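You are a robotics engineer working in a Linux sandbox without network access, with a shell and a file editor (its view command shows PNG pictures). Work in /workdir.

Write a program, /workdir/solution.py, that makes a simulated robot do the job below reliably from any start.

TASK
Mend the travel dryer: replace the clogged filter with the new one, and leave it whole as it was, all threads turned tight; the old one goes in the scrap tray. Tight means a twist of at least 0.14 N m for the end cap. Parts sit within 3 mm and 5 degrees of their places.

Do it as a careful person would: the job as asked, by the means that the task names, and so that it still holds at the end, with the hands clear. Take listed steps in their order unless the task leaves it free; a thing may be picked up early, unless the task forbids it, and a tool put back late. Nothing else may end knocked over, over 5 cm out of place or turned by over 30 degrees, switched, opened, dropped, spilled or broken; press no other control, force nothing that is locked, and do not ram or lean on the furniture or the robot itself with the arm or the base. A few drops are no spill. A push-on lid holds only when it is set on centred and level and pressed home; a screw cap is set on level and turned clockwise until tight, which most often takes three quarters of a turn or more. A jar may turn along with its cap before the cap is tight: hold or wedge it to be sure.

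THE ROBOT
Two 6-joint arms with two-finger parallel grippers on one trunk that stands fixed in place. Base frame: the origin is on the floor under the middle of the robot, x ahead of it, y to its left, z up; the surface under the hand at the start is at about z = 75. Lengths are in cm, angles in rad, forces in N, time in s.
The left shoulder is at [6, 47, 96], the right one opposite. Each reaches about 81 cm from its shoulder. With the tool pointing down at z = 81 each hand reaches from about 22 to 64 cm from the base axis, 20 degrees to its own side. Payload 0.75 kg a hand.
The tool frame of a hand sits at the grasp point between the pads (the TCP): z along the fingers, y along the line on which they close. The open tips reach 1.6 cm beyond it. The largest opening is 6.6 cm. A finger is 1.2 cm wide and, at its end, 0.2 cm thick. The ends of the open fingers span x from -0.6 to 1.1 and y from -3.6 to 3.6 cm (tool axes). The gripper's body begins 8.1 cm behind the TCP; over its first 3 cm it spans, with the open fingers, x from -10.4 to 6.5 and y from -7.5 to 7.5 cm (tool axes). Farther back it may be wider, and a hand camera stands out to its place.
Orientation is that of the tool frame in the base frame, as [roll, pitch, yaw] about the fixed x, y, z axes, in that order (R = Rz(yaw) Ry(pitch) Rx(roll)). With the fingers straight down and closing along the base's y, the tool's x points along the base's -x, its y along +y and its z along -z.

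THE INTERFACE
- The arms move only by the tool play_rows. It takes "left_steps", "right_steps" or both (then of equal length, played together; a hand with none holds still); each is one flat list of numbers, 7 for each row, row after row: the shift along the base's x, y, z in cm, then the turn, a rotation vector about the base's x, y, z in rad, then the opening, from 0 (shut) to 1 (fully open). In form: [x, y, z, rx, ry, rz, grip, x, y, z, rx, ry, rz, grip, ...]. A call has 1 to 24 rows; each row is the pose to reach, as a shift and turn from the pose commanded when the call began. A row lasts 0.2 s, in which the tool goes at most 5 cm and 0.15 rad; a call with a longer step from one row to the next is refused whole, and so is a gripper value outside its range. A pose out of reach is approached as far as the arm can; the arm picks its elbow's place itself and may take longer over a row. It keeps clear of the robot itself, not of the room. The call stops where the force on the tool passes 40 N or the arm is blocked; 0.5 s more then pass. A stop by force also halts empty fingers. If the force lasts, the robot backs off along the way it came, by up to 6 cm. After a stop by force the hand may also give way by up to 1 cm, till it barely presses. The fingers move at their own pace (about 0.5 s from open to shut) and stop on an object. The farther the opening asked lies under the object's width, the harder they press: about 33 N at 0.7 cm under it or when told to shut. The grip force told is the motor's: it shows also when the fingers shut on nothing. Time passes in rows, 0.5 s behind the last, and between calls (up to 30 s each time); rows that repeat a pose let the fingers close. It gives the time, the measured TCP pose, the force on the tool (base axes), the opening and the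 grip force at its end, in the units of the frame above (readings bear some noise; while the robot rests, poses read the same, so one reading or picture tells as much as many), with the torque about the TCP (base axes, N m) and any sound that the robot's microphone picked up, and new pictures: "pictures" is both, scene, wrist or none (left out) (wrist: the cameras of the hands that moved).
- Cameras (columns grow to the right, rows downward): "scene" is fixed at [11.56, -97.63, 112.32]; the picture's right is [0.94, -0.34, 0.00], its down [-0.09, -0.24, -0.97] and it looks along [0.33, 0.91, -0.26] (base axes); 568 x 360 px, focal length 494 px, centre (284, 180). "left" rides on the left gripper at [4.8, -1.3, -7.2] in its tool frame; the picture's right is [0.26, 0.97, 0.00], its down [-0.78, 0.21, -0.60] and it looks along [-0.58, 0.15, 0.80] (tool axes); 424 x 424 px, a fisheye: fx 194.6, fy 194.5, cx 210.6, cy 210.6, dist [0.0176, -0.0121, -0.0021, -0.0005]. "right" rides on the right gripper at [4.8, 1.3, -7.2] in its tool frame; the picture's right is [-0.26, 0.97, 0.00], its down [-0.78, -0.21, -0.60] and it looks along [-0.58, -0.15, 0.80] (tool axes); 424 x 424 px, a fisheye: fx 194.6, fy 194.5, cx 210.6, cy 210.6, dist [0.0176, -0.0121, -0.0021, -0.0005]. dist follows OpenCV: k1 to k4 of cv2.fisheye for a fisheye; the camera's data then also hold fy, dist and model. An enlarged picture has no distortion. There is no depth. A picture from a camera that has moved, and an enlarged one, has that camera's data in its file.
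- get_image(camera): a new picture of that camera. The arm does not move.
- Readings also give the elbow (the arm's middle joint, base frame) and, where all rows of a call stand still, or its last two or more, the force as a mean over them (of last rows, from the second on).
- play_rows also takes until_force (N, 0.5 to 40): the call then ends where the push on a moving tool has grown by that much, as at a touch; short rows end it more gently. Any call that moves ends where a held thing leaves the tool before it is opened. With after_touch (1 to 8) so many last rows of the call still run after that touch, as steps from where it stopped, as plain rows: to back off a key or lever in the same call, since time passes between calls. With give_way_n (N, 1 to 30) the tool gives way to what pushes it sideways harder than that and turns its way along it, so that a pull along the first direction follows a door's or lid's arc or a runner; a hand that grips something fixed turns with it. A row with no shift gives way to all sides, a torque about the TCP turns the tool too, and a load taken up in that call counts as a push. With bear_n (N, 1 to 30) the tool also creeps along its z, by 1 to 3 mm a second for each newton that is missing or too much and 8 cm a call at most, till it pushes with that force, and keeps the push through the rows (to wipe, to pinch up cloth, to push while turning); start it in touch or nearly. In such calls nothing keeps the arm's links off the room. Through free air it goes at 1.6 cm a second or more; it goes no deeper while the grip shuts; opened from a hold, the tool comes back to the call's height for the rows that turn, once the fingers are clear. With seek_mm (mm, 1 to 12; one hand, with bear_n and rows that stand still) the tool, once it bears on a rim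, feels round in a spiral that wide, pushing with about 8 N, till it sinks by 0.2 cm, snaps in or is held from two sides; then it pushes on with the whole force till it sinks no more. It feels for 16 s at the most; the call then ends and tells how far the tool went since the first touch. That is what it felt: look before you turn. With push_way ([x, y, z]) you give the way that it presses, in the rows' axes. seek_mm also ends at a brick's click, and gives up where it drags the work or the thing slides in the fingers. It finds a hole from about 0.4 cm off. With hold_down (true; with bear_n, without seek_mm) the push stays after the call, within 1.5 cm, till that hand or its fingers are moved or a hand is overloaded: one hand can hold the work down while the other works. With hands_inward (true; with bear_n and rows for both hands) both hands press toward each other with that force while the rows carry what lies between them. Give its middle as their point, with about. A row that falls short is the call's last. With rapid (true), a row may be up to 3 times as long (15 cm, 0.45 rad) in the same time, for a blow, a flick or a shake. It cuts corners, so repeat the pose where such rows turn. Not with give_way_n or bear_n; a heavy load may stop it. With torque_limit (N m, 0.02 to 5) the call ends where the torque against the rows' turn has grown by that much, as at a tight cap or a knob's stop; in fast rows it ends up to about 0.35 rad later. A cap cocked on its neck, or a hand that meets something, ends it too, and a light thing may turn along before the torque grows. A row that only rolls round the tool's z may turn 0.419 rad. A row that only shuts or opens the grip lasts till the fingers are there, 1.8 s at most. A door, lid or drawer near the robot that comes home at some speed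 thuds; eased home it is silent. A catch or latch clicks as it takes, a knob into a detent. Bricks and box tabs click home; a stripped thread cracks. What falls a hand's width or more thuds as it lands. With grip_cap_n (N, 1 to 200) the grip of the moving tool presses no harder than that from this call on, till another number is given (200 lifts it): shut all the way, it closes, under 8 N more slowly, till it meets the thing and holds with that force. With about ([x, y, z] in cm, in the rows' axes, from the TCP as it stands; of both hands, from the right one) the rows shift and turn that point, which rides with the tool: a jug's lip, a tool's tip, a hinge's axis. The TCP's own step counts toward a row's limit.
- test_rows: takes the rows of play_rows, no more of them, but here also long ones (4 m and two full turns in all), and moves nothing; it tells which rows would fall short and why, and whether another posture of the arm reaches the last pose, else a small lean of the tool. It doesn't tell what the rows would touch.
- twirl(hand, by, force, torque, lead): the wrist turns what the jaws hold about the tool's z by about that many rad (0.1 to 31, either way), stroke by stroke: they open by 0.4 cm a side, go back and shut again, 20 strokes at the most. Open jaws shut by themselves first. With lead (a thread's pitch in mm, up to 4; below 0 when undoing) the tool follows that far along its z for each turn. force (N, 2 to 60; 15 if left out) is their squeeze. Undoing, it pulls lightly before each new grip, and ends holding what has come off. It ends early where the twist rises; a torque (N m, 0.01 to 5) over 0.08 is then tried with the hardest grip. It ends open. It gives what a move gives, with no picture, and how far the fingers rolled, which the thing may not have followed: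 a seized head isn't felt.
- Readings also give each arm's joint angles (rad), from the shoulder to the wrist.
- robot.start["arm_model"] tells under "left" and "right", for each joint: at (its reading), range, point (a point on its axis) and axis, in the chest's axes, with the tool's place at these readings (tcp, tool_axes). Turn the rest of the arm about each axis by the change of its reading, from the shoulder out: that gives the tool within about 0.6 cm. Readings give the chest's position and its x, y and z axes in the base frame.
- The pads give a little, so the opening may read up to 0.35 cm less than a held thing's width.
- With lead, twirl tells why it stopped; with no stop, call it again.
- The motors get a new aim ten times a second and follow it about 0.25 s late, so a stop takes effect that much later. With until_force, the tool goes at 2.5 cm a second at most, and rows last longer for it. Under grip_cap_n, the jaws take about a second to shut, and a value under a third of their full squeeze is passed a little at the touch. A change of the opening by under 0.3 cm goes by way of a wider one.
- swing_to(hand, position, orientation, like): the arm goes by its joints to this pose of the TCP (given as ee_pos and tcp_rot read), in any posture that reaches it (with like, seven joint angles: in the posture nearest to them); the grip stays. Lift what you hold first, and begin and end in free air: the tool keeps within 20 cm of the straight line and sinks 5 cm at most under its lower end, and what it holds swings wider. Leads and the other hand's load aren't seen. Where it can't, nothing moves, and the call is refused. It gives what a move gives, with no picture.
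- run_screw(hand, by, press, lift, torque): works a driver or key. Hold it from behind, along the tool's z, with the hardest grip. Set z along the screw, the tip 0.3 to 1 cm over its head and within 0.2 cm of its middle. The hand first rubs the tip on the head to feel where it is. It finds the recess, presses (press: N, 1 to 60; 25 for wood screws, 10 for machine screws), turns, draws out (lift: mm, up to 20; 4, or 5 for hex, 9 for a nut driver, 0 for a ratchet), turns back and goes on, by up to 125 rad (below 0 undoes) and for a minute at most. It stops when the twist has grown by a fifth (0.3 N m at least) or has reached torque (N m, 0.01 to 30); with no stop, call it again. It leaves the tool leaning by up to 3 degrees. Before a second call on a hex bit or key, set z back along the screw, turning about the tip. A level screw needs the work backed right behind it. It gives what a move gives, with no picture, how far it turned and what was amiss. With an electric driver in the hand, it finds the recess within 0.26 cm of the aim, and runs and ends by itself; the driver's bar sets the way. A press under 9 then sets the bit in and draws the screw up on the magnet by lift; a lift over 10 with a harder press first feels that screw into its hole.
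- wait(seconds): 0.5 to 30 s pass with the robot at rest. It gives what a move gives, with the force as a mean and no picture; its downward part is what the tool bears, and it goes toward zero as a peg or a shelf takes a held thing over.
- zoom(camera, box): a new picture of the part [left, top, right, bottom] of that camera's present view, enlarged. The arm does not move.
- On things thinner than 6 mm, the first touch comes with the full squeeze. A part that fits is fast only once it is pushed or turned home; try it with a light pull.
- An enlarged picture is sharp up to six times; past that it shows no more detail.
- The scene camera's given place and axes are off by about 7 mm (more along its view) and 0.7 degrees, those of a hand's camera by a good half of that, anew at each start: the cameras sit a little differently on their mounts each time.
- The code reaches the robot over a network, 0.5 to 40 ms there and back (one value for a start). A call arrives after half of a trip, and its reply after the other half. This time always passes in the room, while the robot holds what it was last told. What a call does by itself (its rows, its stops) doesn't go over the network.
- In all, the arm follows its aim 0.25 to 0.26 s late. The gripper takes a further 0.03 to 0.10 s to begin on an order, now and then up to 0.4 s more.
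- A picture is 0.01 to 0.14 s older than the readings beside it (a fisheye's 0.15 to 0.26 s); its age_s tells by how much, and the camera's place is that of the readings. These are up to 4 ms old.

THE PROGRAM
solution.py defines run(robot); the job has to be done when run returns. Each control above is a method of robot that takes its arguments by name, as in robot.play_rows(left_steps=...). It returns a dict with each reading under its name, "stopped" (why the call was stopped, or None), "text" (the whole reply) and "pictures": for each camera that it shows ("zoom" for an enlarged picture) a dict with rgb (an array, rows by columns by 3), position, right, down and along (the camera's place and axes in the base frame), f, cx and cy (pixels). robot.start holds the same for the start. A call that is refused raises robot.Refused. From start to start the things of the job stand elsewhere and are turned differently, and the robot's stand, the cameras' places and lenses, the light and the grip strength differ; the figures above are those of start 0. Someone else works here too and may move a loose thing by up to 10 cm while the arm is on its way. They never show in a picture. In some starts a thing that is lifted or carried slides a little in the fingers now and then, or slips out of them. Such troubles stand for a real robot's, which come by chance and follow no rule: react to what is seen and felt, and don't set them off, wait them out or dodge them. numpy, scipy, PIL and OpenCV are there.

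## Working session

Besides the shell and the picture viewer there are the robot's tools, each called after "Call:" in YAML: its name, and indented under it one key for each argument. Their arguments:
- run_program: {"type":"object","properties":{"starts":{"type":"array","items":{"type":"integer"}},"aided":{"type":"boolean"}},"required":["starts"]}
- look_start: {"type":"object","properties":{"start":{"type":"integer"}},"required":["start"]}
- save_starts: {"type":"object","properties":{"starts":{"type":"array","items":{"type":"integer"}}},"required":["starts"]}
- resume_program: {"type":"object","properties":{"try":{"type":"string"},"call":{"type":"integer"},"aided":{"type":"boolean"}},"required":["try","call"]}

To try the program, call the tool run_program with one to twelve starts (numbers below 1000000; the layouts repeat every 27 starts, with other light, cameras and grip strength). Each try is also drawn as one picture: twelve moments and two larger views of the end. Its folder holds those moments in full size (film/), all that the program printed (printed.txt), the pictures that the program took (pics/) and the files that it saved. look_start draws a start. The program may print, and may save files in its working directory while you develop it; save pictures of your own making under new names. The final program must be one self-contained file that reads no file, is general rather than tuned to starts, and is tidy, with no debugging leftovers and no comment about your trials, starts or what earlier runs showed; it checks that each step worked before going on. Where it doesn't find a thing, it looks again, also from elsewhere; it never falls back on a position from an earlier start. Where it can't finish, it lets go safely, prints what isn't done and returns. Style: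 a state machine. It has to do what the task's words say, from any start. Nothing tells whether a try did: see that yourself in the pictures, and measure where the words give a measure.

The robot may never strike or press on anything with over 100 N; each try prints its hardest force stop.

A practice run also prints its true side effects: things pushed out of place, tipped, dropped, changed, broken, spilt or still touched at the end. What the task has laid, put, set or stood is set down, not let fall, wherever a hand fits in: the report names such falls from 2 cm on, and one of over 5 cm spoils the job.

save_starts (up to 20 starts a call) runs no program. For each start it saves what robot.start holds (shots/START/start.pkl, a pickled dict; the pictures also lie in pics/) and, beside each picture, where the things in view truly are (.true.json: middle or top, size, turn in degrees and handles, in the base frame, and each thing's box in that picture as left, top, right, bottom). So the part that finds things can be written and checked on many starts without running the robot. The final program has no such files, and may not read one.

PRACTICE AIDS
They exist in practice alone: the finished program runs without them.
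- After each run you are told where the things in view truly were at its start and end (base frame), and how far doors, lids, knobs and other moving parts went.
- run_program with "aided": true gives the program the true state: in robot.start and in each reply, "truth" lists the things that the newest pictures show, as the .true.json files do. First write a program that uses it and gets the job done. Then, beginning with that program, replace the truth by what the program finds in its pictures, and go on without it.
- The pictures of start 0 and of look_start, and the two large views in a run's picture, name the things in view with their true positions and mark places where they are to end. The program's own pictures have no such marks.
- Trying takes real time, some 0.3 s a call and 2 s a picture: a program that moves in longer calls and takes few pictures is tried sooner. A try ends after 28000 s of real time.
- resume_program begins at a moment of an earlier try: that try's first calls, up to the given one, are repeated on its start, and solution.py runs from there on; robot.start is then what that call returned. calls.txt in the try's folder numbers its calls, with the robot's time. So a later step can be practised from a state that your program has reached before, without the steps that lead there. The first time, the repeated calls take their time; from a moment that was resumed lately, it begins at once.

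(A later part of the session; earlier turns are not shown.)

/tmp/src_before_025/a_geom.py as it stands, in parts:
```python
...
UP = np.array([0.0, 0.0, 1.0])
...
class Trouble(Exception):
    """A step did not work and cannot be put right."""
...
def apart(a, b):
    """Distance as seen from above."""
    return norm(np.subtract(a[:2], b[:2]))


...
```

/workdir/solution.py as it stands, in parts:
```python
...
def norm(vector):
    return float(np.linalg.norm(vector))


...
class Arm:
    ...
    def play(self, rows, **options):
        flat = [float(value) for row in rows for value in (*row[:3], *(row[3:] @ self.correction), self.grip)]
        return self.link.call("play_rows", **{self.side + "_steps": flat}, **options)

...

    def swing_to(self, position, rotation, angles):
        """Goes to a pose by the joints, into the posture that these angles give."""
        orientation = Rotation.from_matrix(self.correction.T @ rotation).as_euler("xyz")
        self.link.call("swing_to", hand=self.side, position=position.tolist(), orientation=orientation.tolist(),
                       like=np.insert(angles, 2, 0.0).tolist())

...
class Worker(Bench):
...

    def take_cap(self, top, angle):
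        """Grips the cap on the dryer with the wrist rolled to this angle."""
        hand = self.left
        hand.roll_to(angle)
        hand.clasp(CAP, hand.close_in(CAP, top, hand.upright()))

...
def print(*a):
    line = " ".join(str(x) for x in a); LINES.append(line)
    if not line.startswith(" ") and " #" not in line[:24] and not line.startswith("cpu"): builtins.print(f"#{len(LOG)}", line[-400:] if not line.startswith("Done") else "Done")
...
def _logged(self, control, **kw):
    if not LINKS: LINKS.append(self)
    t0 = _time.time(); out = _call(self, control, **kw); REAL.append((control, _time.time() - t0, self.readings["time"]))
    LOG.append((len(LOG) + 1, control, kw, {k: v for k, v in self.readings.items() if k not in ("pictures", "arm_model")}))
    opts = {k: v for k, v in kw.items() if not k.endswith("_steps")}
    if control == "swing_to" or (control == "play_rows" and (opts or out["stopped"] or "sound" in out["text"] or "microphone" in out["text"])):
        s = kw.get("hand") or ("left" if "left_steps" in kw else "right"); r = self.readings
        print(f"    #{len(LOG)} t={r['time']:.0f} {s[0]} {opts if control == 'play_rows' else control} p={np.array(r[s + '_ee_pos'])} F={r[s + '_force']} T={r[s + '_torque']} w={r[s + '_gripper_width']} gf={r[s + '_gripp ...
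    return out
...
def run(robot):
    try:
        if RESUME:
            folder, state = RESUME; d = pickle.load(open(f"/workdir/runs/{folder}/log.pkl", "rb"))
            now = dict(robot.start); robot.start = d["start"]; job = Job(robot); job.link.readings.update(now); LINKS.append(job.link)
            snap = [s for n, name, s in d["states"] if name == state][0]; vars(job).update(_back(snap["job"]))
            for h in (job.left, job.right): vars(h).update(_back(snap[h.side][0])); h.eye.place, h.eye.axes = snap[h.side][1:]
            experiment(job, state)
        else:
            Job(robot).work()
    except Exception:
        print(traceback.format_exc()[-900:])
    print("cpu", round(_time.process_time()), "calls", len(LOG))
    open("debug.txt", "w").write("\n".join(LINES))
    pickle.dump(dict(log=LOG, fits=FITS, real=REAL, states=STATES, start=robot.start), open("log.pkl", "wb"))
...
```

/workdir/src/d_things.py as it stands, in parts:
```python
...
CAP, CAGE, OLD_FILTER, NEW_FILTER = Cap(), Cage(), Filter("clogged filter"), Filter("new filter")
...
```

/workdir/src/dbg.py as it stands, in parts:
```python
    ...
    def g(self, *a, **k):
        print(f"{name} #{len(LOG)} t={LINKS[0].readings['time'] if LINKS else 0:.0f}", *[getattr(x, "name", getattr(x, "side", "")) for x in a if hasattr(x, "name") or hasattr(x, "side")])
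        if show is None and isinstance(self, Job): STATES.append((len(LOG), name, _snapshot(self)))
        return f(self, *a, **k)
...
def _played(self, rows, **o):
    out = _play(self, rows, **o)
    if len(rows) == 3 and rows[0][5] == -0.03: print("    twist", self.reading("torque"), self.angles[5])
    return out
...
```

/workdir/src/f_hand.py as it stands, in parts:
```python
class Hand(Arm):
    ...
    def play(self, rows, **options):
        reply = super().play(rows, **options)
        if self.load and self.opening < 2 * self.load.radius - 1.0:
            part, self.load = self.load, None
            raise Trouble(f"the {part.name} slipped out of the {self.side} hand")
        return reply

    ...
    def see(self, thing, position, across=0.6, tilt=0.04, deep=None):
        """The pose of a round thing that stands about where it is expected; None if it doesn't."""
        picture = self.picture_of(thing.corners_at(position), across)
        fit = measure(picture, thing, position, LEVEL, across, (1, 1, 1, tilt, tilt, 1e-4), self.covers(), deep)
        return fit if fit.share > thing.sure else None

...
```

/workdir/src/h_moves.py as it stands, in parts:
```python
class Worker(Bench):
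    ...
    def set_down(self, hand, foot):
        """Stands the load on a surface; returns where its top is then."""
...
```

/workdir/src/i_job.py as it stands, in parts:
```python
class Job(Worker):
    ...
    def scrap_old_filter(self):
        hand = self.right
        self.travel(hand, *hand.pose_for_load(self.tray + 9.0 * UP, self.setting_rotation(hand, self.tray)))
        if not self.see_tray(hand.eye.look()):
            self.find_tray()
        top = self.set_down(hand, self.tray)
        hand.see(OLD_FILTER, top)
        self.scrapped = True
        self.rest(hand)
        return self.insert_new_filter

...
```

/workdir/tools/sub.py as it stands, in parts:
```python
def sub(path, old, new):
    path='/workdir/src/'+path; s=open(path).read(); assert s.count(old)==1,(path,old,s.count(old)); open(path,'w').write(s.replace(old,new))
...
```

Call:
run_program:
  starts: [11,17,21,5,29,34,40,53,33,35,37,39]

```text
start 11: the program ran to its end; ended at 551 s after 297 calls; force stops 0; side effects: none; picture: runs/029_start11/film.png
truly, at the start (base frame, cm): cordless travel dryer middle [25.3, 1.5, 83.4], turned -84.0 degrees; new filter middle [38.4, 3.2, 76.5], turned -167.0 degrees; end cap middle [24.9, 5.4, 92.5], turned -84.0 degrees; scrap tray top [27.0, -20.1, 75.4], turned -108.0 degrees; scrap tray middle [27.0, -20.1, 76.4], turned -108.0 degrees; sponge middle [50.0, 20.0, 76.6]; old toothbrush middle [51.0, -3.5, 75.8], turned -10.0 degrees; brush-cleaning rake middle [50.1, 3.0, 75.7], turned 10.0 degrees; lilac hairbrush middle [55.6, 11.0, 76.4], turned 3.0 degrees; dryer leaflet middle [66.5, -28.5, 88.3], turned -90.0 degrees; hair dryer plug middle [52.8, 42.5, 79.1], turned -90.0 degrees; plastic cup middle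 [65.5, 20.0, 80.0], turned -90.0 degrees
truly, at the end (base frame, cm): cordless travel dryer middle [24.4, 1.8, 83.4], turned -81.0 degrees; end cap middle [23.7, 5.6, 92.5], turned 33.0 degrees; clogged filter middle [26.5, -19.3, 76.9], turned -62.0 degrees; scrap tray top [27.0, -20.1, 75.4], turned -108.0 degrees; scrap tray middle [27.0, -20.1, 76.4], turned -108.0 degrees; hair dryer plug middle [52.8, 42.5, 79.1], turned -90.0 degrees; sponge middle [50.0, 20.0, 76.6]; spray bottle trigger middle [65.3, 44.5, 97.5], turned to -0.0 degrees (shut 0.0, open 20.0); dryer leaflet middle [66.5, -28.5, 88.3], turned -90.0 degrees
truly, parts that move: spray bottle trigger turns from 0 (shut) to 20 (open) degrees: -0 at the start, -0 to -0 on the way, -0 at the end; hair dryer switch slides from 0 (shut) to 24 (open) mm: -0 at the start, -0 to -0 on the way, -0 at the end
#297 Done

start 17: the program ran to its end; ended at 522 s after 269 calls; force stops 0; side effects: none; picture: runs/029_start17/film.png
truly, at the start (base frame, cm): cordless travel dryer middle [29.7, 14.6, 83.4], turned -70.0 degrees; new filter middle [27.0, 35.1, 76.5], turned 88.0 degrees; end cap middle [28.3, 18.2, 92.5], turned -70.0 degrees; scrap tray top [32.1, -10.3, 75.4], turned -83.0 degrees; pink hairbrush middle [62.9, -51.8, 76.4], turned -5.0 degrees; mint hairbrush middle [62.6, -39.8, 76.4], turned 6.0 degrees; flat hair tangle middle [66.7, -39.5, 78.2]; long hair tangle middle [67.4, -51.7, 78.2]; sponge middle [50.0, 35.0, 76.6]; round hair tangle middle [70.6, -38.8, 78.2]; brush-cleaning rake middle [50.1, 18.0, 75.7], turned 10.0 degrees
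truly, at the end (base frame, cm): cordless travel dryer middle [28.8, 15.3, 83.4], turned -70.0 degrees; end cap middle [27.5, 19.0, 92.5], turned 55.0 degrees; clogged filter middle [32.1, -10.4, 76.9], turned -107.0 degrees; scrap tray top [32.1, -10.3, 75.4], turned -83.0 degrees; sponge middle [50.0, 35.0, 76.6]; scrap tray middle [32.1, -10.3, 76.4], turned -83.0 degrees; brush-cleaning rake middle [50.1, 18.0, 75.7], turned 10.0 degrees; lilac hairbrush middle [55.6, 26.0, 76.4], turned 3.0 degrees; old toothbrush middle [51.0, 11.5, 75.8], turned -10.0 degrees; hair dryer plug middle [52.8, 57.5, 79.1], turned -90.0 degrees
truly, parts that move: spray bottle trigger turns from 0 (shut) to 20 (open) degrees: -0 at the start, -0 to -0 on the way, -0 at the end; hair dryer switch slides from 0 (shut) to 24 (open) mm: -0 at the start, -0 to -0 on the way, -0 at the end
#269 Done

start 21: the program ran to its end; ended at 566 s after 279 calls; force stops 0; side effects: none; picture: runs/029_start21/film.png
truly, at the start (base frame, cm): cordless travel dryer middle [30.1, 4.1, 83.4], turned -116.0 degrees; new filter middle [27.1, 21.3, 76.5], turned -159.0 degrees; end cap middle [31.8, 7.6, 92.5], turned -116.0 degrees; scrap tray top [27.2, -17.5, 75.4], turned -57.0 degrees; scrap tray middle [27.2, -17.5, 76.4], turned -57.0 degrees; old toothbrush middle [51.0, 1.5, 75.8], turned -10.0 degrees; sponge middle [50.0, 25.0, 76.6]; brush-cleaning rake middle [50.1, 8.0, 75.7], turned 10.0 degrees; spray bottle trigger middle [65.3, 49.5, 97.5], turned to -0.0 degrees (shut 0.0, open 20.0); hair dryer plug middle [52.8, 47.5, 79.1], turned -90.0 degrees; lilac hairbrush middle [55.6, 16.0, 76.4], turned 3.0 degrees
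truly, at the end (base frame, cm): cordless travel dryer middle [29.4, 4.5, 83.4], turned -116.0 degrees; end cap middle [31.2, 8.0, 92.5], turned -5.0 degrees; clogged filter middle [27.3, -16.9, 76.9], turned -165.0 degrees; scrap tray top [27.2, -17.5, 75.4], turned -57.0 degrees; scrap tray middle [27.2, -17.5, 76.4], turned -57.0 degrees; sponge middle [50.0, 25.0, 76.6]; hair dryer plug middle [52.8, 47.5, 79.1], turned -90.0 degrees; spray bottle trigger middle [65.3, 49.5, 97.5], turned to -0.0 degrees (shut 0.0, open 20.0); dryer leaflet middle [66.5, -23.5, 88.3], turned -90.0 degrees; brush-cleaning rake middle [50.1, 8.0, 75.7], turned 10.0 degrees; lilac hairbrush middle [55.6, 16.0, 76.4], turned 3.0 degrees
truly, parts that move: spray bottle trigger turns from 0 (shut) to 20 (open) degrees: -0 at the start, -0 to -0 on the way, -0 at the end; hair dryer switch slides from 0 (shut) to 24 (open) mm: -0 at the start, -0 to -0 on the way, -0 at the end
#279 Done

start 5: the program ran to its end; ended at 506 s after 267 calls; force stops 0; side effects: none; picture: runs/029_start5/film.png
truly, at the start (base frame, cm): cordless travel dryer middle [32.9, 7.0, 83.4], turned -39.0 degrees; new filter middle [30.6, 21.7, 76.5], turned -97.0 degrees; end cap middle [29.9, 9.5, 92.5], turned -39.0 degrees; scrap tray top [30.5, -14.8, 75.4], turned -75.0 degrees; scrap tray middle [30.5, -14.8, 76.4], turned -75.0 degrees; old toothbrush middle [56.0, 6.5, 75.8], turned -10.0 degrees; brush-cleaning rake middle [55.1, 13.0, 75.7], turned 10.0 degrees
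truly, at the end (base frame, cm): cordless travel dryer middle [32.3, 7.8, 83.4], turned -39.0 degrees; end cap middle [29.3, 10.3, 92.5], turned 103.0 degrees; clogged filter middle [30.4, -14.3, 76.9], turned -8.0 degrees; scrap tray top [30.5, -14.8, 75.4], turned -75.0 degrees; scrap tray middle [30.5, -14.8, 76.4], turned -75.0 degrees; sponge middle [55.0, 30.0, 76.6]; brush-cleaning rake middle [55.1, 13.0, 75.7], turned 10.0 degrees
truly, parts that move: spray bottle trigger turns from 0 (shut) to 20 (open) degrees: -0 at the start, -0 to -0 on the way, -0 at the end; centre table drawer slides from 0 (shut) to 344 (open) mm: 0 at the start, 0 to 0 on the way, 0 at the end; top left table drawer slides from 0 (shut) to 344 (open) mm: 0 at the start, 0 to 0 on the way, 0 at the end; hair dryer switch slides from 0 (shut) to 24 (open) mm: -0 at the start, -0 to -0 on the way, -0 at the end
#267 Done

start 29: the program ran to its end; ended at 543 s after 275 calls; force stops 0; side effects: none; picture: runs/029_start29/film.png
truly, at the start (base frame, cm): cordless travel dryer middle [31.8, 2.6, 83.4], turned -101.0 degrees; new filter middle [40.5, 24.9, 76.5], turned 145.0 degrees; end cap middle [32.5, 6.5, 92.5], turned -101.0 degrees; scrap tray top [35.5, -21.3, 75.4], turned -122.0 degrees; scrap tray middle [35.5, -21.3, 76.4], turned -122.0 degrees; sponge middle [50.0, 20.0, 76.6]; old toothbrush middle [51.0, -3.5, 75.8], turned -10.0 degrees; brush-cleaning rake middle [50.1, 3.0, 75.7], turned 10.0 degrees; spray bottle trigger middle [65.3, 44.5, 97.5], turned to -0.0 degrees (shut 0.0, open 20.0); hair dryer plug middle [52.8, 42.5, 79.1], turned -90.0 degrees; lilac hairbrush middle [55.6, 11.0, 76.4], turned 3.0 degrees; plastic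 cup middle [65.5, 20.0, 80.0], turned -90.0 degrees
truly, at the end (base frame, cm): cordless travel dryer middle [31.6, 2.8, 83.4], turned -100.0 degrees; end cap middle [32.3, 6.6, 92.5], turned 5.0 degrees; clogged filter middle [36.2, -20.9, 76.9], turned -23.0 degrees; scrap tray top [35.5, -21.3, 75.4], turned -122.0 degrees; scrap tray middle [35.5, -21.3, 76.4], turned -122.0 degrees; hair dryer plug middle [52.8, 42.5, 79.1], turned -90.0 degrees; sponge middle [50.0, 20.0, 76.6]; spray bottle trigger middle [65.3, 44.5, 97.5], turned to -0.0 degrees (shut 0.0, open 20.0); dryer leaflet middle [66.5, -28.5, 88.3], turned -90.0 degrees
truly, parts that move: spray bottle trigger turns from 0 (shut) to 20 (open) degrees: -0 at the start, -0 to -0 on the way, -0 at the end; hair dryer switch slides from 0 (shut) to 24 (open) mm: -0 at the start, -0 to -0 on the way, -0 at the end
#275 Done

start 34: the program ran to its end; ended at 549 s after 289 calls; force stops 0; side effects: none; picture: runs/029_start34/film.png
truly, at the start (base frame, cm): cordless travel dryer middle [27.2, -5.5, 83.4], turned -74.0 degrees; new filter middle [29.4, 9.8, 76.5], turned -176.0 degrees; end cap middle [26.1, -1.7, 92.5], turned -74.0 degrees; scrap tray top [31.3, -28.3, 75.4], turned -118.0 degrees; scrap tray middle [31.3, -28.3, 76.4], turned -118.0 degrees; sponge middle [50.0, 15.0, 76.6]; brush-cleaning rake middle [50.1, -2.0, 75.7], turned 10.0 degrees; old toothbrush middle [51.0, -8.5, 75.8], turned -10.0 degrees; lilac hairbrush middle [55.6, 6.0, 76.4], turned 3.0 degrees
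truly, at the end (base frame, cm): cordless travel dryer middle [26.9, -5.2, 83.4], turned -72.0 degrees; end cap middle [25.7, -1.4, 92.5], turned 36.0 degrees; clogged filter middle [31.6, -27.9, 76.9], turned -42.0 degrees; scrap tray top [31.3, -28.3, 75.4], turned -118.0 degrees; scrap tray middle [31.3, -28.3, 76.4], turned -118.0 degrees; hair dryer plug middle [52.8, 37.5, 79.1], turned -90.0 degrees; sponge middle [50.0, 15.0, 76.6]; old toothbrush middle [51.0, -8.5, 75.8], turned -10.0 degrees; dryer leaflet middle [68.5, -33.5, 88.3], turned -89.0 degrees
truly, parts that move: spray bottle trigger turns from 0 (shut) to 20 (open) degrees: -0 at the start, -0 to -0 on the way, -0 at the end; hair dryer switch slides from 0 (shut) to 24 (open) mm: -0 at the start, -0 to -0 on the way, -0 at the end
#289 Done

start 40: the program ran to its end; ended at 531 s after 286 calls; force stops 0; side effects: none; picture: runs/029_start40/film.png
truly, at the start (base frame, cm): cordless travel dryer middle [27.9, 12.1, 83.4], turned -123.0 degrees; new filter middle [28.5, 37.0, 76.5], turned -178.0 degrees; end cap middle [30.0, 15.3, 92.5], turned -123.0 degrees; scrap tray top [35.1, -9.0, 75.4], turned -67.0 degrees; pink hairbrush middle [62.9, -51.8, 76.4], turned -5.0 degrees; mint hairbrush middle [62.6, -39.8, 76.4], turned 6.0 degrees; long hair tangle middle [67.4, -51.7, 78.2]; flat hair tangle middle [66.7, -39.5, 78.2]; round hair tangle middle [70.6, -38.8, 78.2]; sponge middle [50.0, 35.0, 76.6]; hair dryer plug middle [52.8, 57.5, 79.1], turned -90.0 degrees
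truly, at the end (base frame, cm): cordless travel dryer middle [27.5, 12.4, 83.4], turned -123.0 degrees; end cap middle [29.6, 15.7, 92.5], turned -10.0 degrees; clogged filter middle [35.1, -8.7, 76.9], turned -94.0 degrees; scrap tray top [35.2, -9.0, 75.4], turned -67.0 degrees; sponge middle [50.0, 35.0, 76.6]; scrap tray middle [35.2, -9.0, 76.4], turned -67.0 degrees; brush-cleaning rake middle [50.1, 18.0, 75.7], turned 10.0 degrees; lilac hairbrush middle [55.6, 26.0, 76.4], turned 3.0 degrees; old toothbrush middle [51.0, 11.5, 75.8], turned -10.0 degrees; hair dryer plug middle [52.8, 57.5, 79.1], turned -90.0 degrees
truly, parts that move: spray bottle trigger turns from 0 (shut) to 20 (open) degrees: -0 at the start, -0 to -0 on the way, -0 at the end; hair dryer switch slides from 0 (shut) to 24 (open) mm: -0 at the start, -0 to -0 on the way, -0 at the end; top left table drawer slides from 0 (shut) to 344 (open) mm: 0 at the start, 0 to 0 on the way, 0 at the end; middle left table drawer slides from 0 (shut) to 344 (open) mm: 0 at the start, 0 to 0 on the way, 0 at the end
#286 Done

start 53: the program ran to its end; ended at 526 s after 284 calls; force stops 0; side effects: none; picture: runs/029_start53/film.png
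truly, at the start (base frame, cm): cordless travel dryer middle [32.2, 12.9, 83.4], turned -55.0 degrees; new filter middle [41.6, 40.0, 76.5], turned 177.0 degrees; end cap middle [30.0, 16.1, 92.5], turned -55.0 degrees; scrap tray top [33.9, -10.6, 75.4], turned -110.0 degrees; pink hairbrush middle [67.9, -51.8, 76.4], turned -5.0 degrees; mint hairbrush middle [67.6, -39.8, 76.4], turned 6.0 degrees; flat hair tangle middle [71.7, -39.5, 78.2]; top right table drawer middle [40.6, -49.4, 61.9], slid to 0.0 (shut 0.0, open 34.4); long hair tangle middle [72.4, -51.7, 78.2]; round hair tangle middle [75.6, -38.8, 78.2]
truly, at the end (base frame, cm): cordless travel dryer middle [31.4, 13.5, 83.4], turned -57.0 degrees; end cap middle [29.2, 16.8, 92.5], turned 57.0 degrees; clogged filter middle [33.6, -10.2, 76.9], turned -33.0 degrees; scrap tray top [33.9, -10.6, 75.4], turned -110.0 degrees; scrap tray middle [33.9, -10.6, 76.4], turned -110.0 degrees; sponge middle [55.0, 35.0, 76.6]; brush-cleaning rake middle [55.1, 18.0, 75.7], turned 10.0 degrees; old toothbrush middle [56.0, 11.5, 75.8], turned -10.0 degrees
truly, parts that move: top right table drawer slides from 0 (shut) to 344 (open) mm: 0 at the start, 0 to 0 on the way, 0 at the end; spray bottle trigger turns from 0 (shut) to 20 (open) degrees: -0 at the start, -0 to -0 on the way, -0 at the end; hair dryer switch slides from 0 (shut) to 24 (open) mm: -0 at the start, -0 to -0 on the way, -0 at the end; top left table drawer slides from 0 (shut) to 344 (open) mm: 0 at the start, 0 to 0 on the way, 0 at the end; centre table drawer slides from 0 (shut) to 344 (open) mm: 0 at the start, 0 to 0 on the way, 0 at the end; middle left table drawer slides from 0 (shut) to 344 (open) mm: 0 at the start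, 0 to 0 on the way, 0 at the end
#284 Done

start 33: the program ran to its end; ended at 492 s after 267 calls; force stops 0; side effects: none; picture: runs/029_start33/film.png
truly, at the start (base frame, cm): cordless travel dryer middle [33.0, 9.4, 83.4], turned -96.0 degrees; new filter middle [38.8, 30.1, 76.5], turned 75.0 degrees; end cap middle [33.4, 13.2, 92.5], turned -96.0 degrees; scrap tray top [31.2, -14.6, 75.4], turned -80.0 degrees; scrap tray middle [31.2, -14.6, 76.4], turned -80.0 degrees; old toothbrush middle [51.0, 1.5, 75.8], turned -10.0 degrees; brush-cleaning rake middle [50.1, 8.0, 75.7], turned 10.0 degrees; sponge middle [50.0, 25.0, 76.6]; spray bottle trigger middle [65.3, 49.5, 97.5], turned to -0.0 degrees (shut 0.0, open 20.0); lilac hairbrush middle [55.6, 16.0, 76.4], turned 3.0 degrees
truly, at the end (base frame, cm): cordless travel dryer middle [32.1, 9.9, 83.4], turned -94.0 degrees; end cap middle [32.3, 13.8, 92.5], turned 14.0 degrees; clogged filter middle [31.5, -14.3, 76.9], turned -53.0 degrees; scrap tray top [31.2, -14.6, 75.4], turned -80.0 degrees; scrap tray middle [31.2, -14.6, 76.4], turned -80.0 degrees; sponge middle [50.0, 25.0, 76.6]; hair dryer plug middle [52.8, 47.5, 79.1], turned -90.0 degrees; spray bottle trigger middle [65.3, 49.5, 97.5], turned to -0.0 degrees (shut 0.0, open 20.0); dryer leaflet middle [66.5, -23.5, 88.3], turned -90.0 degrees; brush-cleaning rake middle [50.1, 8.0, 75.7], turned 10.0 degrees; lilac hairbrush middle [55.6, 16.0, 76.4], turned 3.0 degrees
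truly, parts that move: spray bottle trigger turns from 0 (shut) to 20 (open) degrees: -0 at the start, -0 to -0 on the way, -0 at the end; hair dryer switch slides from 0 (shut) to 24 (open) mm: -0 at the start, -0 to -0 on the way, -0 at the end
#267 Done

start 35: the program ran to its end; ended at 501 s after 272 calls; force stops 0; side effects: none; picture: runs/029_start35/film.png
truly, at the start (base frame, cm): cordless travel dryer middle [35.3, 5.1, 83.4], turned -96.0 degrees; new filter middle [31.2, 22.5, 76.5], turned -141.0 degrees; end cap middle [35.7, 9.0, 92.5], turned -96.0 degrees; scrap tray top [43.1, -17.6, 75.4], turned -104.0 degrees; scrap tray middle [43.1, -17.6, 76.4], turned -104.0 degrees; sponge middle [55.0, 25.0, 76.6]; brush-cleaning rake middle [55.1, 8.0, 75.7], turned 10.0 degrees; old toothbrush middle [56.0, 1.5, 75.8], turned -10.0 degrees; hair dryer plug middle [57.8, 47.5, 79.1], turned -90.0 degrees; lilac hairbrush middle [60.6, 16.0, 76.4], turned 3.0 degrees; spray bottle trigger middle [70.3, 49.5, 97.5], turned to -0.0 degrees (shut 0.0, open 20.0)
truly, at the end (base frame, cm): cordless travel dryer middle [35.4, 5.6, 83.4], turned -94.0 degrees; end cap middle [35.7, 9.5, 92.5], turned 39.0 degrees; clogged filter middle [42.8, -17.5, 76.9], turned -155.0 degrees; scrap tray top [43.1, -17.5, 75.4], turned -104.0 degrees; scrap tray middle [43.1, -17.5, 76.4], turned -104.0 degrees; sponge middle [55.0, 25.0, 76.6]; hair dryer plug middle [57.8, 47.5, 79.1], turned -90.0 degrees; spray bottle trigger middle [70.3, 49.5, 97.5], turned to -0.0 degrees (shut 0.0, open 20.0)
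truly, parts that move: spray bottle trigger turns from 0 (shut) to 20 (open) degrees: -0 at the start, -0 to -0 on the way, -0 at the end; top left table drawer slides from 0 (shut) to 344 (open) mm: 0 at the start, 0 to 0 on the way, 0 at the end; centre table drawer slides from 0 (shut) to 344 (open) mm: 0 at the start, 0 to 0 on the way, 0 at the end; hair dryer switch slides from 0 (shut) to 24 (open) mm: -0 at the start, -0 to -0 on the way, -0 at the end
#272 Done

start 37: the program ran to its end; ended at 512 s after 264 calls; force stops 0; side effects: none; picture: runs/029_start37/film.png
truly, at the start (base frame, cm): cordless travel dryer middle [27.8, 8.2, 83.4], turned -107.0 degrees; new filter middle [32.3, 32.4, 76.5], turned 8.0 degrees; end cap middle [29.0, 11.9, 92.5], turned -107.0 degrees; scrap tray top [30.5, -16.0, 75.4], turned -85.0 degrees; scrap tray middle [30.5, -16.0, 76.4], turned -85.0 degrees; old toothbrush middle [51.0, 6.5, 75.8], turned -10.0 degrees; brush-cleaning rake middle [50.1, 13.0, 75.7], turned 10.0 degrees; sponge middle [50.0, 30.0, 76.6]
truly, at the end (base frame, cm): cordless travel dryer middle [27.4, 8.4, 83.4], turned -106.0 degrees; end cap middle [28.5, 12.1, 92.5], turned 0.0 degrees; clogged filter middle [31.0, -15.8, 76.9], turned -132.0 degrees; scrap tray top [30.5, -16.0, 75.4], turned -85.0 degrees; scrap tray middle [30.5, -16.0, 76.4], turned -85.0 degrees; sponge middle [50.0, 30.0, 76.6]; hair dryer plug middle [52.8, 52.5, 79.1], turned -90.0 degrees; brush-cleaning rake middle [50.1, 13.0, 75.7], turned 10.0 degrees; lilac hairbrush middle [55.6, 21.0, 76.4], turned 3.0 degrees; spray bottle trigger middle [65.3, 54.5, 97.5], turned to -0.0 degrees (shut 0.0, open 20.0); plastic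 cup middle [65.5, 30.0, 80.0], turned -90.0 degrees; dryer leaflet middle [66.5, -18.5, 88.3], turned -90.0 degrees; old toothbrush middle [51.0, 6.5, 75.8], turned -10.0 degrees
truly, parts that move: spray bottle trigger turns from 0 (shut) to 20 (open) degrees: -0 at the start, -0 to -0 on the way, -0 at the end; hair dryer switch slides from 0 (shut) to 24 (open) mm: -0 at the start, -0 to -0 on the way, -0 at the end
#264 Done

start 39: the program ran to its end; ended at 516 s after 262 calls; force stops 0; side effects: none; picture: runs/029_start39/film.png
truly, at the start (base frame, cm): cordless travel dryer middle [27.0, 5.7, 83.4], turned -90.0 degrees; new filter middle [30.2, 23.1, 76.5], turned -38.0 degrees; end cap middle [27.0, 9.6, 92.5], turned -90.0 degrees; scrap tray top [31.0, -22.8, 75.4], turned -127.0 degrees; sponge middle [50.0, 20.0, 76.6]; scrap tray middle [31.0, -22.8, 76.4], turned -127.0 degrees; hair dryer plug middle [52.8, 42.5, 79.1], turned -90.0 degrees; old toothbrush middle [51.0, -3.5, 75.8], turned -10.0 degrees; spray bottle trigger middle [65.3, 44.5, 97.5], turned to -0.0 degrees (shut 0.0, open 20.0); brush-cleaning rake middle [50.1, 3.0, 75.7], turned 10.0 degrees; lilac hairbrush middle [55.6, 11.0, 76.4], turned 3.0 degrees; plastic cup middle [65.5, 20.0, 80.0], turned -90.0 degrees
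truly, at the end (base frame, cm): cordless travel dryer middle [26.5, 6.0, 83.4], turned -87.0 degrees; end cap middle [26.3, 9.9, 92.5], turned 33.0 degrees; clogged filter middle [30.8, -22.6, 76.9], turned -62.0 degrees; scrap tray top [31.0, -22.8, 75.4], turned -127.0 degrees; scrap tray middle [31.0, -22.8, 76.4], turned -127.0 degrees; hair dryer plug middle [52.8, 42.5, 79.1], turned -90.0 degrees; sponge middle [50.0, 20.0, 76.6]; dryer leaflet middle [66.4, -28.4, 88.3], turned -90.0 degrees
truly, parts that move: spray bottle trigger turns from 0 (shut) to 20 (open) degrees: -0 at the start, -0 to -0 on the way, -0 at the end; hair dryer switch slides from 0 (shut) to 24 (open) mm: -0 at the start, -0 to -0 on the way, -0 at the end; centre table drawer slides from 0 (shut) to 344 (open) mm: 0 at the start, 0 to 0 on the way, 0 at the end
#262 Done
```

View /workdir/runs/029_start11/film.png

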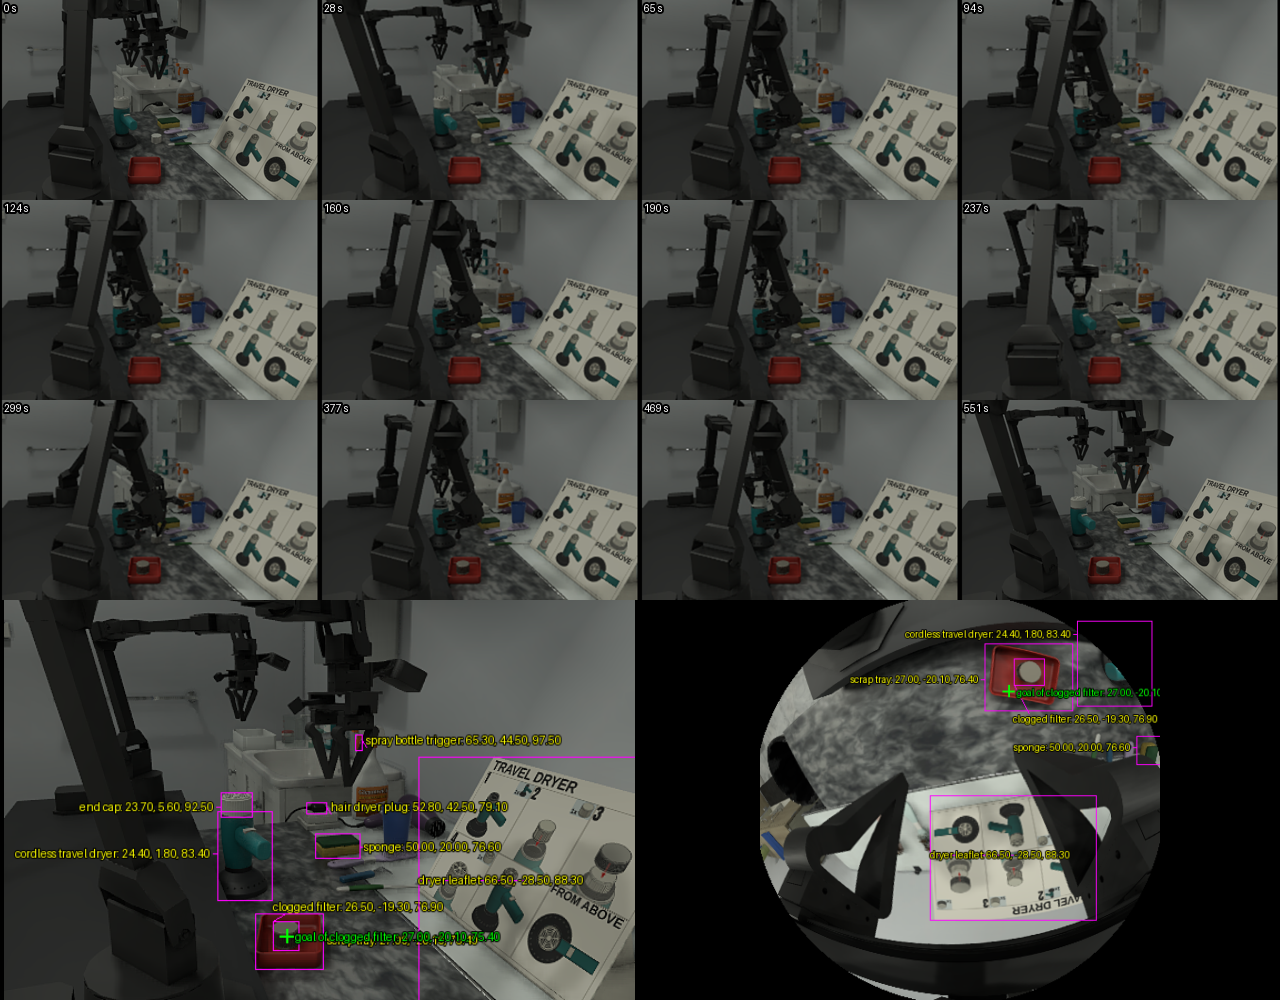

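```bash
cd /workdir && cp solution.py /tmp/solution_029.py && cp -r src /tmp/src_029 && cat > tools/digest.py <<'EOF'
#!/usr/bin/env python3
"""digest.py run : margins of each try"""
import sys,glob,re,pickle,numpy as np
np.set_printoptions(precision=2,suppress=True,linewidth=200)
for f in sorted(glob.glob(f'/workdir/runs/{sys.argv[1]}_*/debug.txt')):
    L=open(f).read().split('\n'); d=pickle.load(open(f.replace('debug.txt','log.pkl'),'rb'))
    tw=[float(l.split(']')[0].split()[-1]) for l in L if 'twist' in l[:12]]
    offs=sum('    off' in l for l in L); takes=sum(l.startswith('take_cap') for l in L); holds=sum('swing_to' in l for l in L)//2
    low={}
    for l in L:
        m=re.match(r'  #(\d+) see (.*?):.*share=([\d.]+)',l)
        if m: low.setdefault(m[2],{}).setdefault(m[1],[]).append(float(m[3]))
    low={k.split()[-1][:4]+k[0]:sorted(max(x) for x in v.values())[:2] for k,v in low.items()}
    loads=np.array([[float(x) for x in re.findall(r'-?\d+\.\d*',l)] for l in L if l.startswith('    load')])
    snd=[(n,l[:70]) for n,c,kw,r in d['log'] if c=='play_rows' for l in r['text'].split('\n') if 'sound' in l.lower() or 'microphone' in l.lower() or 'reach' in l]
    F=max(max(np.linalg.norm(r[s+'_force']) for s in('left','right')) for n,c,kw,r in d['log'])
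    print(f.split('/')[-2],'twist',tw,'offs',offs,'takes',takes,'holds',holds,'Fmax',round(F),'loadfail',sum('load False' in l for l in L),L[-1],snd[:3])
    print('     ',' '.join(f'{k}={v}' for k,v in low.items()))
EOF
python3 tools/digest.py 029
```

```text
029_start11 twist [0.37, 0.33, 0.41, 0.29, 0.15, 0.38, 0.57] offs 16 takes 6 holds 2 Fmax 13 loadfail 0 cpu 107 calls 297 []
      dryed=[0.7, 0.71] filtn=[0.65, 0.75] cape=[0.82, 0.82] cagem=[0.64, 0.73] trays=[0.77, 0.83] neckf=[0.79, 0.82] filtc=[0.84, 0.87] necke=[0.92] neckd=[0.98, 1.0]
029_start17 twist [0.17, 0.54] offs 12 takes 5 holds 2 Fmax 16 loadfail 0 cpu 112 calls 269 []
      dryed=[0.51, 0.59] filtn=[0.73, 0.74] cape=[0.82, 0.82] cagem=[0.04, 0.29] trays=[0.64, 0.94] neckf=[0.81, 0.82] filtc=[0.86, 0.88] necke=[0.89] neckd=[1.0, 1.0]
029_start21 twist [0.34, 0.75] offs 14 takes 5 holds 2 Fmax 15 loadfail 0 cpu 144 calls 279 []
      dryed=[0.22, 0.24] filtn=[0.67, 0.74] cape=[0.82, 0.82] cagem=[0.75, 0.79] trays=[0.79, 0.79] neckf=[0.79, 0.8] filtc=[0.81, 0.91] necke=[0.86] neckd=[0.73, 0.79]
029_start29 twist [0.29, 0.33, 0.7] offs 12 takes 5 holds 2 Fmax 13 loadfail 0 cpu 112 calls 275 []
      dryed=[0.69, 0.74] filtn=[0.13, 0.26] cape=[0.84, 0.84] cagem=[0.73, 0.73] trays=[0.82, 0.97] neckf=[0.7, 0.73] filtc=[0.81, 0.83] necke=[0.9] neckd=[0.97, 1.0]
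029_start33 twist [0.16, 0.83] offs 11 takes 5 holds 2 Fmax 12 loadfail 0 cpu 80 calls 267 []
      dryed=[0.67, 0.7] filtn=[0.69, 0.74] cape=[0.81, 0.81] cagem=[0.76, 0.78] trays=[0.89, 0.93] neckf=[0.81, 0.84] filtc=[0.87, 0.88] necke=[0.92] neckd=[0.93, 0.98]
029_start34 twist [0.35, 0.33, 0.36, 0.34, 0.34, 0.48] offs 12 takes 6 holds 2 Fmax 18 loadfail 0 cpu 109 calls 289 []
      dryed=[0.64, 0.68] filtn=[0.66, 0.74] cape=[0.82, 0.82] cagem=[0.75, 0.76] trays=[0.83, 0.95] neckf=[0.63, 0.76] filtc=[0.72, 0.77] necke=[0.93] neckd=[1.0, 1.0]
029_start35 twist [0.2, 0.45] offs 14 takes 5 holds 2 Fmax 14 loadfail 0 cpu 89 calls 272 []
      dryed=[0.65, 0.75] filtn=[0.68, 0.69] cape=[0.82, 0.83] cagem=[0.74, 0.76] trays=[0.6, 0.82] neckf=[0.75, 0.77] filtc=[0.79, 0.86] necke=[0.97] neckd=[1.0, 1.0]
029_start37 twist [0.29, 0.52] offs 11 takes 5 holds 2 Fmax 11 loadfail 0 cpu 109 calls 264 []
      dryed=[0.44, 0.71] filtn=[0.64, 0.75] cape=[0.03, 0.04] cagem=[0.73, 0.79] trays=[0.66, 0.82] neckf=[0.79, 0.83] filtc=[0.91, 0.92] necke=[0.94] neckd=[1.0, 1.0]
029_start39 twist [0.33, 0.37, 0.79] offs 12 takes 5 holds 2 Fmax 16 loadfail 0 cpu 89 calls 262 []
      dryed=[0.71, 0.73] filtn=[0.64, 0.7] cape=[0.83, 0.83] cagem=[0.76, 0.77] trays=[0.81, 0.97] neckf=[0.76, 0.78] filtc=[0.88, 0.9] necke=[0.92] neckd=[0.98, 0.98]
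029_start40 twist [0.34, 0.37, 0.39, 0.36, 0.23, 0.35, 0.36, 0.47] offs 10 takes 6 holds 2 Fmax 15 loadfail 0 cpu 100 calls 286 []
      dryed=[0.6, 0.66] filtn=[0.17, 0.25] cape=[0.82, 0.83] cagem=[0.75, 0.75] trays=[0.7, 0.96] neckf=[0.81, 0.81] filtc=[0.83, 0.89] necke=[0.93] neckd=[0.76, 0.8]
029_start5 twist [0.31, 0.45] offs 10 takes 5 holds 2 Fmax 15 loadfail 0 cpu 95 calls 267 []
      dryed=[0.59, 0.67] filtn=[0.29, 0.37] cape=[0.81, 0.82] cagem=[0.7, 0.72] trays=[0.82, 0.86] neckf=[0.77, 0.8] filtc=[0.9, 0.91] necke=[0.94] neckd=[1.0, 1.0]
029_start53 twist [0.33, 0.68] offs 14 takes 5 holds 2 Fmax 15 loadfail 0 cpu 98 calls 284 []
      dryed=[0.62, 0.66] filtn=[0.29, 0.33] cape=[0.81, 0.82] cagem=[0.72, 0.75] trays=[0.92, 0.92] neckf=[0.81, 0.81] filtc=[0.87, 0.88] necke=[0.97] neckd=[0.96, 0.96]
```

```bash
cd /workdir && cat > tools/slides.py <<'EOF'
#!/usr/bin/env python3
import sys,glob,re,numpy as np
np.set_printoptions(precision=1,suppress=True,linewidth=200)
for f in sorted(glob.glob(f'/workdir/runs/{sys.argv[1]}_*/debug.txt')):
    L=open(f).read().split('\n'); nf=[]; groups=[]
    for l in L:
        m=re.match(r'  #(\d+) see new filter: \[(.*?)\].*share=([\d.]+)',l)
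        if m and float(m[3])>0.6:
            p=np.array(m[2].split(),float)
            if p[2]<80.5: nf.append(p)
        if 'grip_cap_n\': 24' in l: groups.append([])
        if l.startswith('    load') and groups: groups[-1].append([float(x) for x in re.findall(r'-?\d+\.\d*',l)])
    print(f.split('/')[-2],'filter moved',round(np.linalg.norm((nf[0]-nf[-1])[:2]),1) if nf else None,' '.join(f"[{g[0][0]:.1f},{g[0][2]:.1f} d{np.ptp(np.array(g)[:,[0,2]],axis=0).max():.1f} t{np.ptp(np.array(g)[:,3]):.0f}]" for g in groups if g))
EOF
python3 tools/slides.py 029; python3 tools/slides.py 024
```

```text
029_start11 filter moved 0.9 [0.1,-0.6 d0.0 t0] [0.1,0.3 d0.0 t0] [-0.2,0.8 d0.0 t0] [0.0,0.6 d0.0 t0] [-0.1,0.2 d0.1 t1] [-0.0,-0.8 d0.0 t0]
029_start17 filter moved 0.9 [0.0,-0.5 d0.0 t0] [0.1,0.5 d0.0 t0] [-0.4,0.8 d0.0 t0] [-0.1,0.5 d0.0 t0] [-0.0,0.2 d0.0 t0] [-0.0,-0.7 d0.0 t1]
029_start21 filter moved 1.5 [-0.1,-0.7 d0.0 t0] [0.0,0.2 d0.0 t0] [-0.3,0.8 d0.0 t0] [0.1,0.5 d0.0 t0] [0.1,0.2 d0.0 t0] [-0.1,-0.6 d0.1 t1]
029_start29 filter moved 0.2 [0.0,-0.6 d0.0 t0] [0.0,0.4 d0.0 t0] [-0.2,0.7 d0.0 t0] [0.1,0.4 d0.0 t0] [0.0,0.4 d0.0 t0] [0.0,-0.7 d0.0 t1]
029_start33 filter moved 2.1 [0.1,-0.6 d0.0 t0] [0.1,0.2 d0.0 t0] [-0.4,0.7 d0.0 t0] [-0.1,0.5 d0.0 t0] [0.1,0.4 d0.0 t0] [-0.1,-0.8 d0.0 t0]
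029_start34 filter moved 3.1 [0.1,-0.5 d0.0 t0] [0.1,0.3 d0.0 t0] [-0.0,0.5 d0.0 t0] [-0.1,0.4 d0.0 t0] [0.2,0.3 d0.0 t0] [0.1,-0.5 d0.0 t1]
029_start35 filter moved 1.7 [-0.1,-0.7 d0.0 t0] [-0.2,0.2 d0.0 t0] [-0.6,0.9 d0.0 t0] [0.1,0.4 d0.0 t0] [-0.0,0.2 d0.0 t0] [0.0,-0.6 d0.0 t1]
029_start37 filter moved 3.2 [0.0,-0.7 d0.0 t0] [-0.0,0.4 d0.0 t0] [-0.3,0.7 d0.0 t0] [-0.0,0.6 d0.0 t0] [-0.1,0.3 d0.0 t0] [0.1,-0.6 d0.0 t1]
029_start39 filter moved 0.5 [0.0,-0.8 d0.0 t0] [-0.0,0.5 d0.0 t0] [-0.3,0.5 d0.0 t0] [0.1,0.5 d0.0 t0] [-0.0,0.2 d0.0 t0] [-0.1,-0.6 d0.0 t1]
029_start40 filter moved 1.5 [0.1,-0.8 d0.0 t0] [-0.2,0.6 d0.0 t0] [-0.1,0.8 d0.0 t0] [0.2,0.6 d0.0 t0] [0.1,0.3 d0.0 t0] [0.2,-0.6 d0.0 t1]
029_start5 filter moved 3.5 [-0.1,-0.5 d0.0 t0] [-0.1,0.6 d0.0 t0] [0.1,0.9 d0.1 t0] [-0.1,0.5 d0.0 t0] [0.1,0.2 d0.0 t0] [0.1,-0.7 d0.0 t0]
029_start53 filter moved 2.7 [-0.0,-0.6 d0.0 t0] [-0.1,0.1 d0.0 t0] [-0.3,0.8 d0.0 t0] [0.1,0.5 d0.0 t0] [-0.2,0.3 d0.0 t0] [0.0,-0.7 d0.1 t1]
024_start0 filter moved 0.7 [0.1,-0.8 d0.0 t0] [0.1,0.4 d0.0 t0] [-0.3,0.7 d0.0 t0] [-0.0,0.4 d0.0 t0] [0.1,0.5 d0.1 t1] [0.1,-0.6 d0.0 t0]
024_start1 filter moved 0.6 [0.1,-0.7 d0.0 t0] [-0.0,0.6 d0.0 t0] [-0.1,0.7 d0.0 t0] [-0.1,0.5 d0.0 t0] [-0.2,0.6 d0.0 t0] [0.1,-0.6 d0.0 t0] [-0.0,-0.8 d0.2 t2]
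024_start11 filter moved 0.0 
024_start13 filter moved 1.5 [0.1,-0.6 d0.0 t0] [-0.0,0.5 d0.0 t0] [-0.1,1.0 d0.0 t0] [-0.1,0.5 d0.1 t0] [-0.1,0.3 d0.0 t1] [0.1,-0.7 d0.0 t0] [0.1,-0.7 d0.0 t0] [-0.0,-0.7 d0.0 t0]
024_start17 filter moved 18.3 [0.0,-0.7 d0.0 t0] [-0.0,0.3 d0.0 t0] [-0.4,0.8 d0.0 t0] [0.2,0.6 d0.0 t0] [0.0,0.5 d0.0 t0] [0.1,0.5 d0.0 t0]
024_start2 filter moved 0.2 [-0.1,-0.5 d0.0 t0] [0.0,0.4 d0.0 t0] [-0.2,0.8 d0.0 t1] [-0.0,0.9 d0.0 t0] [-0.0,0.4 d0.0 t0] [-0.1,-0.6 d0.0 t0] [0.1,-0.7 d0.0 t0] [0.0,-0.6 d0.0 t0] [-0.1,-0.7 d0.0 t0]
024_start21 filter moved 1.4 [-0.1,-0.6 d0.0 t0] [0.1,0.2 d0.0 t0] [-0.5,0.7 d0.0 t0] [0.1,0.7 d0.0 t0] [0.1,0.3 d0.0 t0] [-0.0,-0.7 d0.0 t0]
024_start23 filter moved 1.8 [0.0,-0.7 d0.0 t0] [-0.2,0.1 d0.0 t0] [-0.4,0.9 d0.2 t1] [-0.1,0.5 d0.0 t0] [-0.0,0.5 d0.1 t1] [-0.1,-0.6 d0.0 t0] [0.1,-0.7 d0.0 t0]
024_start26 filter moved 0.0 
024_start3 filter moved 0.8 [0.1,-0.5 d0.0 t0] [-0.1,0.5 d0.0 t0] [0.1,0.2 d0.0 t0] [-0.0,0.6 d0.0 t0] [-0.1,0.4 d0.1 t1] [-0.1,-0.5 d0.0 t0] [-0.1,-0.6 d0.0 t1]
024_start5 filter moved 0.0 
024_start7 filter moved 3.0 [0.0,-0.6 d0.0 t0] [-0.1,0.4 d0.0 t0] [0.0,0.6 d0.0 t0] [0.1,0.6 d0.0 t0] [-0.2,0.4 d0.1 t1] [-0.0,-0.7 d0.0 t0] [-0.0,-0.7 d0.0 t0] [0.1,-0.6 d0.0 t0] [0.0,-0.5 d0.0 t0]
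```

```bash
cd /workdir && ls runs | tail -14 | tr '\n' ' ' && diff -rq src /tmp/src_029; cmp solution.py /tmp/solution_029.py; cat src/i_job.py | sed -n 1,60p; grep -n "def cap_is_tight" -A9 src/h_moves.py
```

```text
027_start21 028_start21 029_start11 029_start17 029_start21 029_start29 029_start33 029_start34 029_start35 029_start37 029_start39 029_start40 029_start5 029_start53 class Job(Worker):
    """The state machine. Each state does one step, checks it, and names the next."""

    MOST_TROUBLES = 8
    MISHAPS = (Trouble, ValueError, cv2.error)

    def __init__(self, robot):
        super().__init__(robot)
        self.scrapped, self.strokes = False, 0

    def prepare(self):
        self.calibrate(self.right)
        self.rest(self.right)
        self.calibrate(self.left)
        return self.take_stock

    def take_stock(self):
        """Looks how far the dryer is taken apart, and goes on from there."""
        self.find_dryer()
        if self.left.load:
            self.park()
        if self.right.load:
            return self.scrap_old_filter
        if not self.scrapped and NEW_FILTER not in self.on_table:
            self.find_part(NEW_FILTER)
        topmost = self.topmost()
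        if topmost is None:
            raise Trouble("something lies askew on the dryer")
        if self.scrapped:
            return {BORE: self.insert_new_filter, SEATED_FILTER: self.put_cage_back,
                    CAGE: self.put_cap_back, CAP: self.tighten_cap}[topmost]
        if topmost is BORE:
            raise Trouble("the clogged filter is lost")
        return {CAP: self.unscrew_cap, CAGE: self.remove_cage, SEATED_FILTER: self.remove_old_filter}[topmost]

    def unscrew_cap(self):
        hand = self.left
        self.hold()
        top, _ = self.over_dryer(hand, CAP)
        for _ in range(6):
            self.take_cap(top, -self.STROKE)
            self.strokes += 1
            if self.strokes <= 2:
                self.turn_cap(2 * self.STROKE)
            elif self.strokes > 3 and self.cap_comes_off() or self.draw_cap():
                hand.glide(hand.position + 2.0 * UP, hand.rotation, pace=0.5)
                hand.roll_to(0.9)
                self.park()
                return self.put_cap_back if self.scrapped else self.remove_cage
            top = hand.load_pose()[0]
            hand.let_go()
        raise Trouble("the end cap does not come off")

    def remove_cage(self):
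        hand = self.left
        self.hold()
        self.grip_on_dryer(hand, CAGE, CAGE)
        self.neck_height, self.level_at_neck = hand.neck[2], hand.correction
        hand.glide(hand.position + 3.3 * UP, hand.rotation, pace=0.4)
        self.park()
207:    def cap_is_tight(self):
208-        """Turns on by a few degrees and feels whether the cap stands a twist well over the one asked for."""
209-        for _ in range(4):
210-            self.left.play([np.r_[0, 0, 0, -0.03 * UP]] * 3)
211-            if self.left.reading("torque")[2] > 2 * self.TIGHT + self.WRIST_FRICTION:
212-                return True
213-        return False
214-
215-    def cap_comes_off(self):
216-        """Lifts the cap, and feels by the hand on the handle whether the dryer stays behind."""
```

```bash
cd /workdir && python3 - <<'EOF'
import sys; sys.path.insert(0,'tools')
from sub import *
sub('h_moves.py','''        """Turns on by a few degrees and feels whether the cap stands a twist well over the one asked for."""
        for _ in range(4):
            self.left.play([np.r_[0, 0, 0, -0.03 * UP]] * 3)''','''        """Turns on degree by degree and feels whether the cap stands a twist well over the one asked for."""
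        for _ in range(14):
            self.left.play([np.r_[0, 0, 0, -0.015 * UP]] * 2)''')
sub('i_job.py','''        top = self.set_down(hand, self.tray)
        hand.see(OLD_FILTER, top)
''','''        fit = hand.see(OLD_FILTER, self.set_down(hand, self.tray))
        if not fit or apart(fit.position, self.tray) > 2.5:
            raise Trouble("the clogged filter does not stand in the tray")
''')
sub('dbg.py','len(rows) == 3 and rows[0][5] == -0.03','len(rows) == 2 and rows[0][5] == -0.015')
print([27*k+l for k,l in zip((11,37,150,411,1002,3003,7777,12001,20002,29999,33333,5),(15,16,18,19,20,22,24,25,0,1,3,4))])
EOF
tools/b.sh
```

```text
[312, 1015, 4068, 11116, 27074, 81103, 210003, 324052, 540054, 809974, 899994, 139]
```

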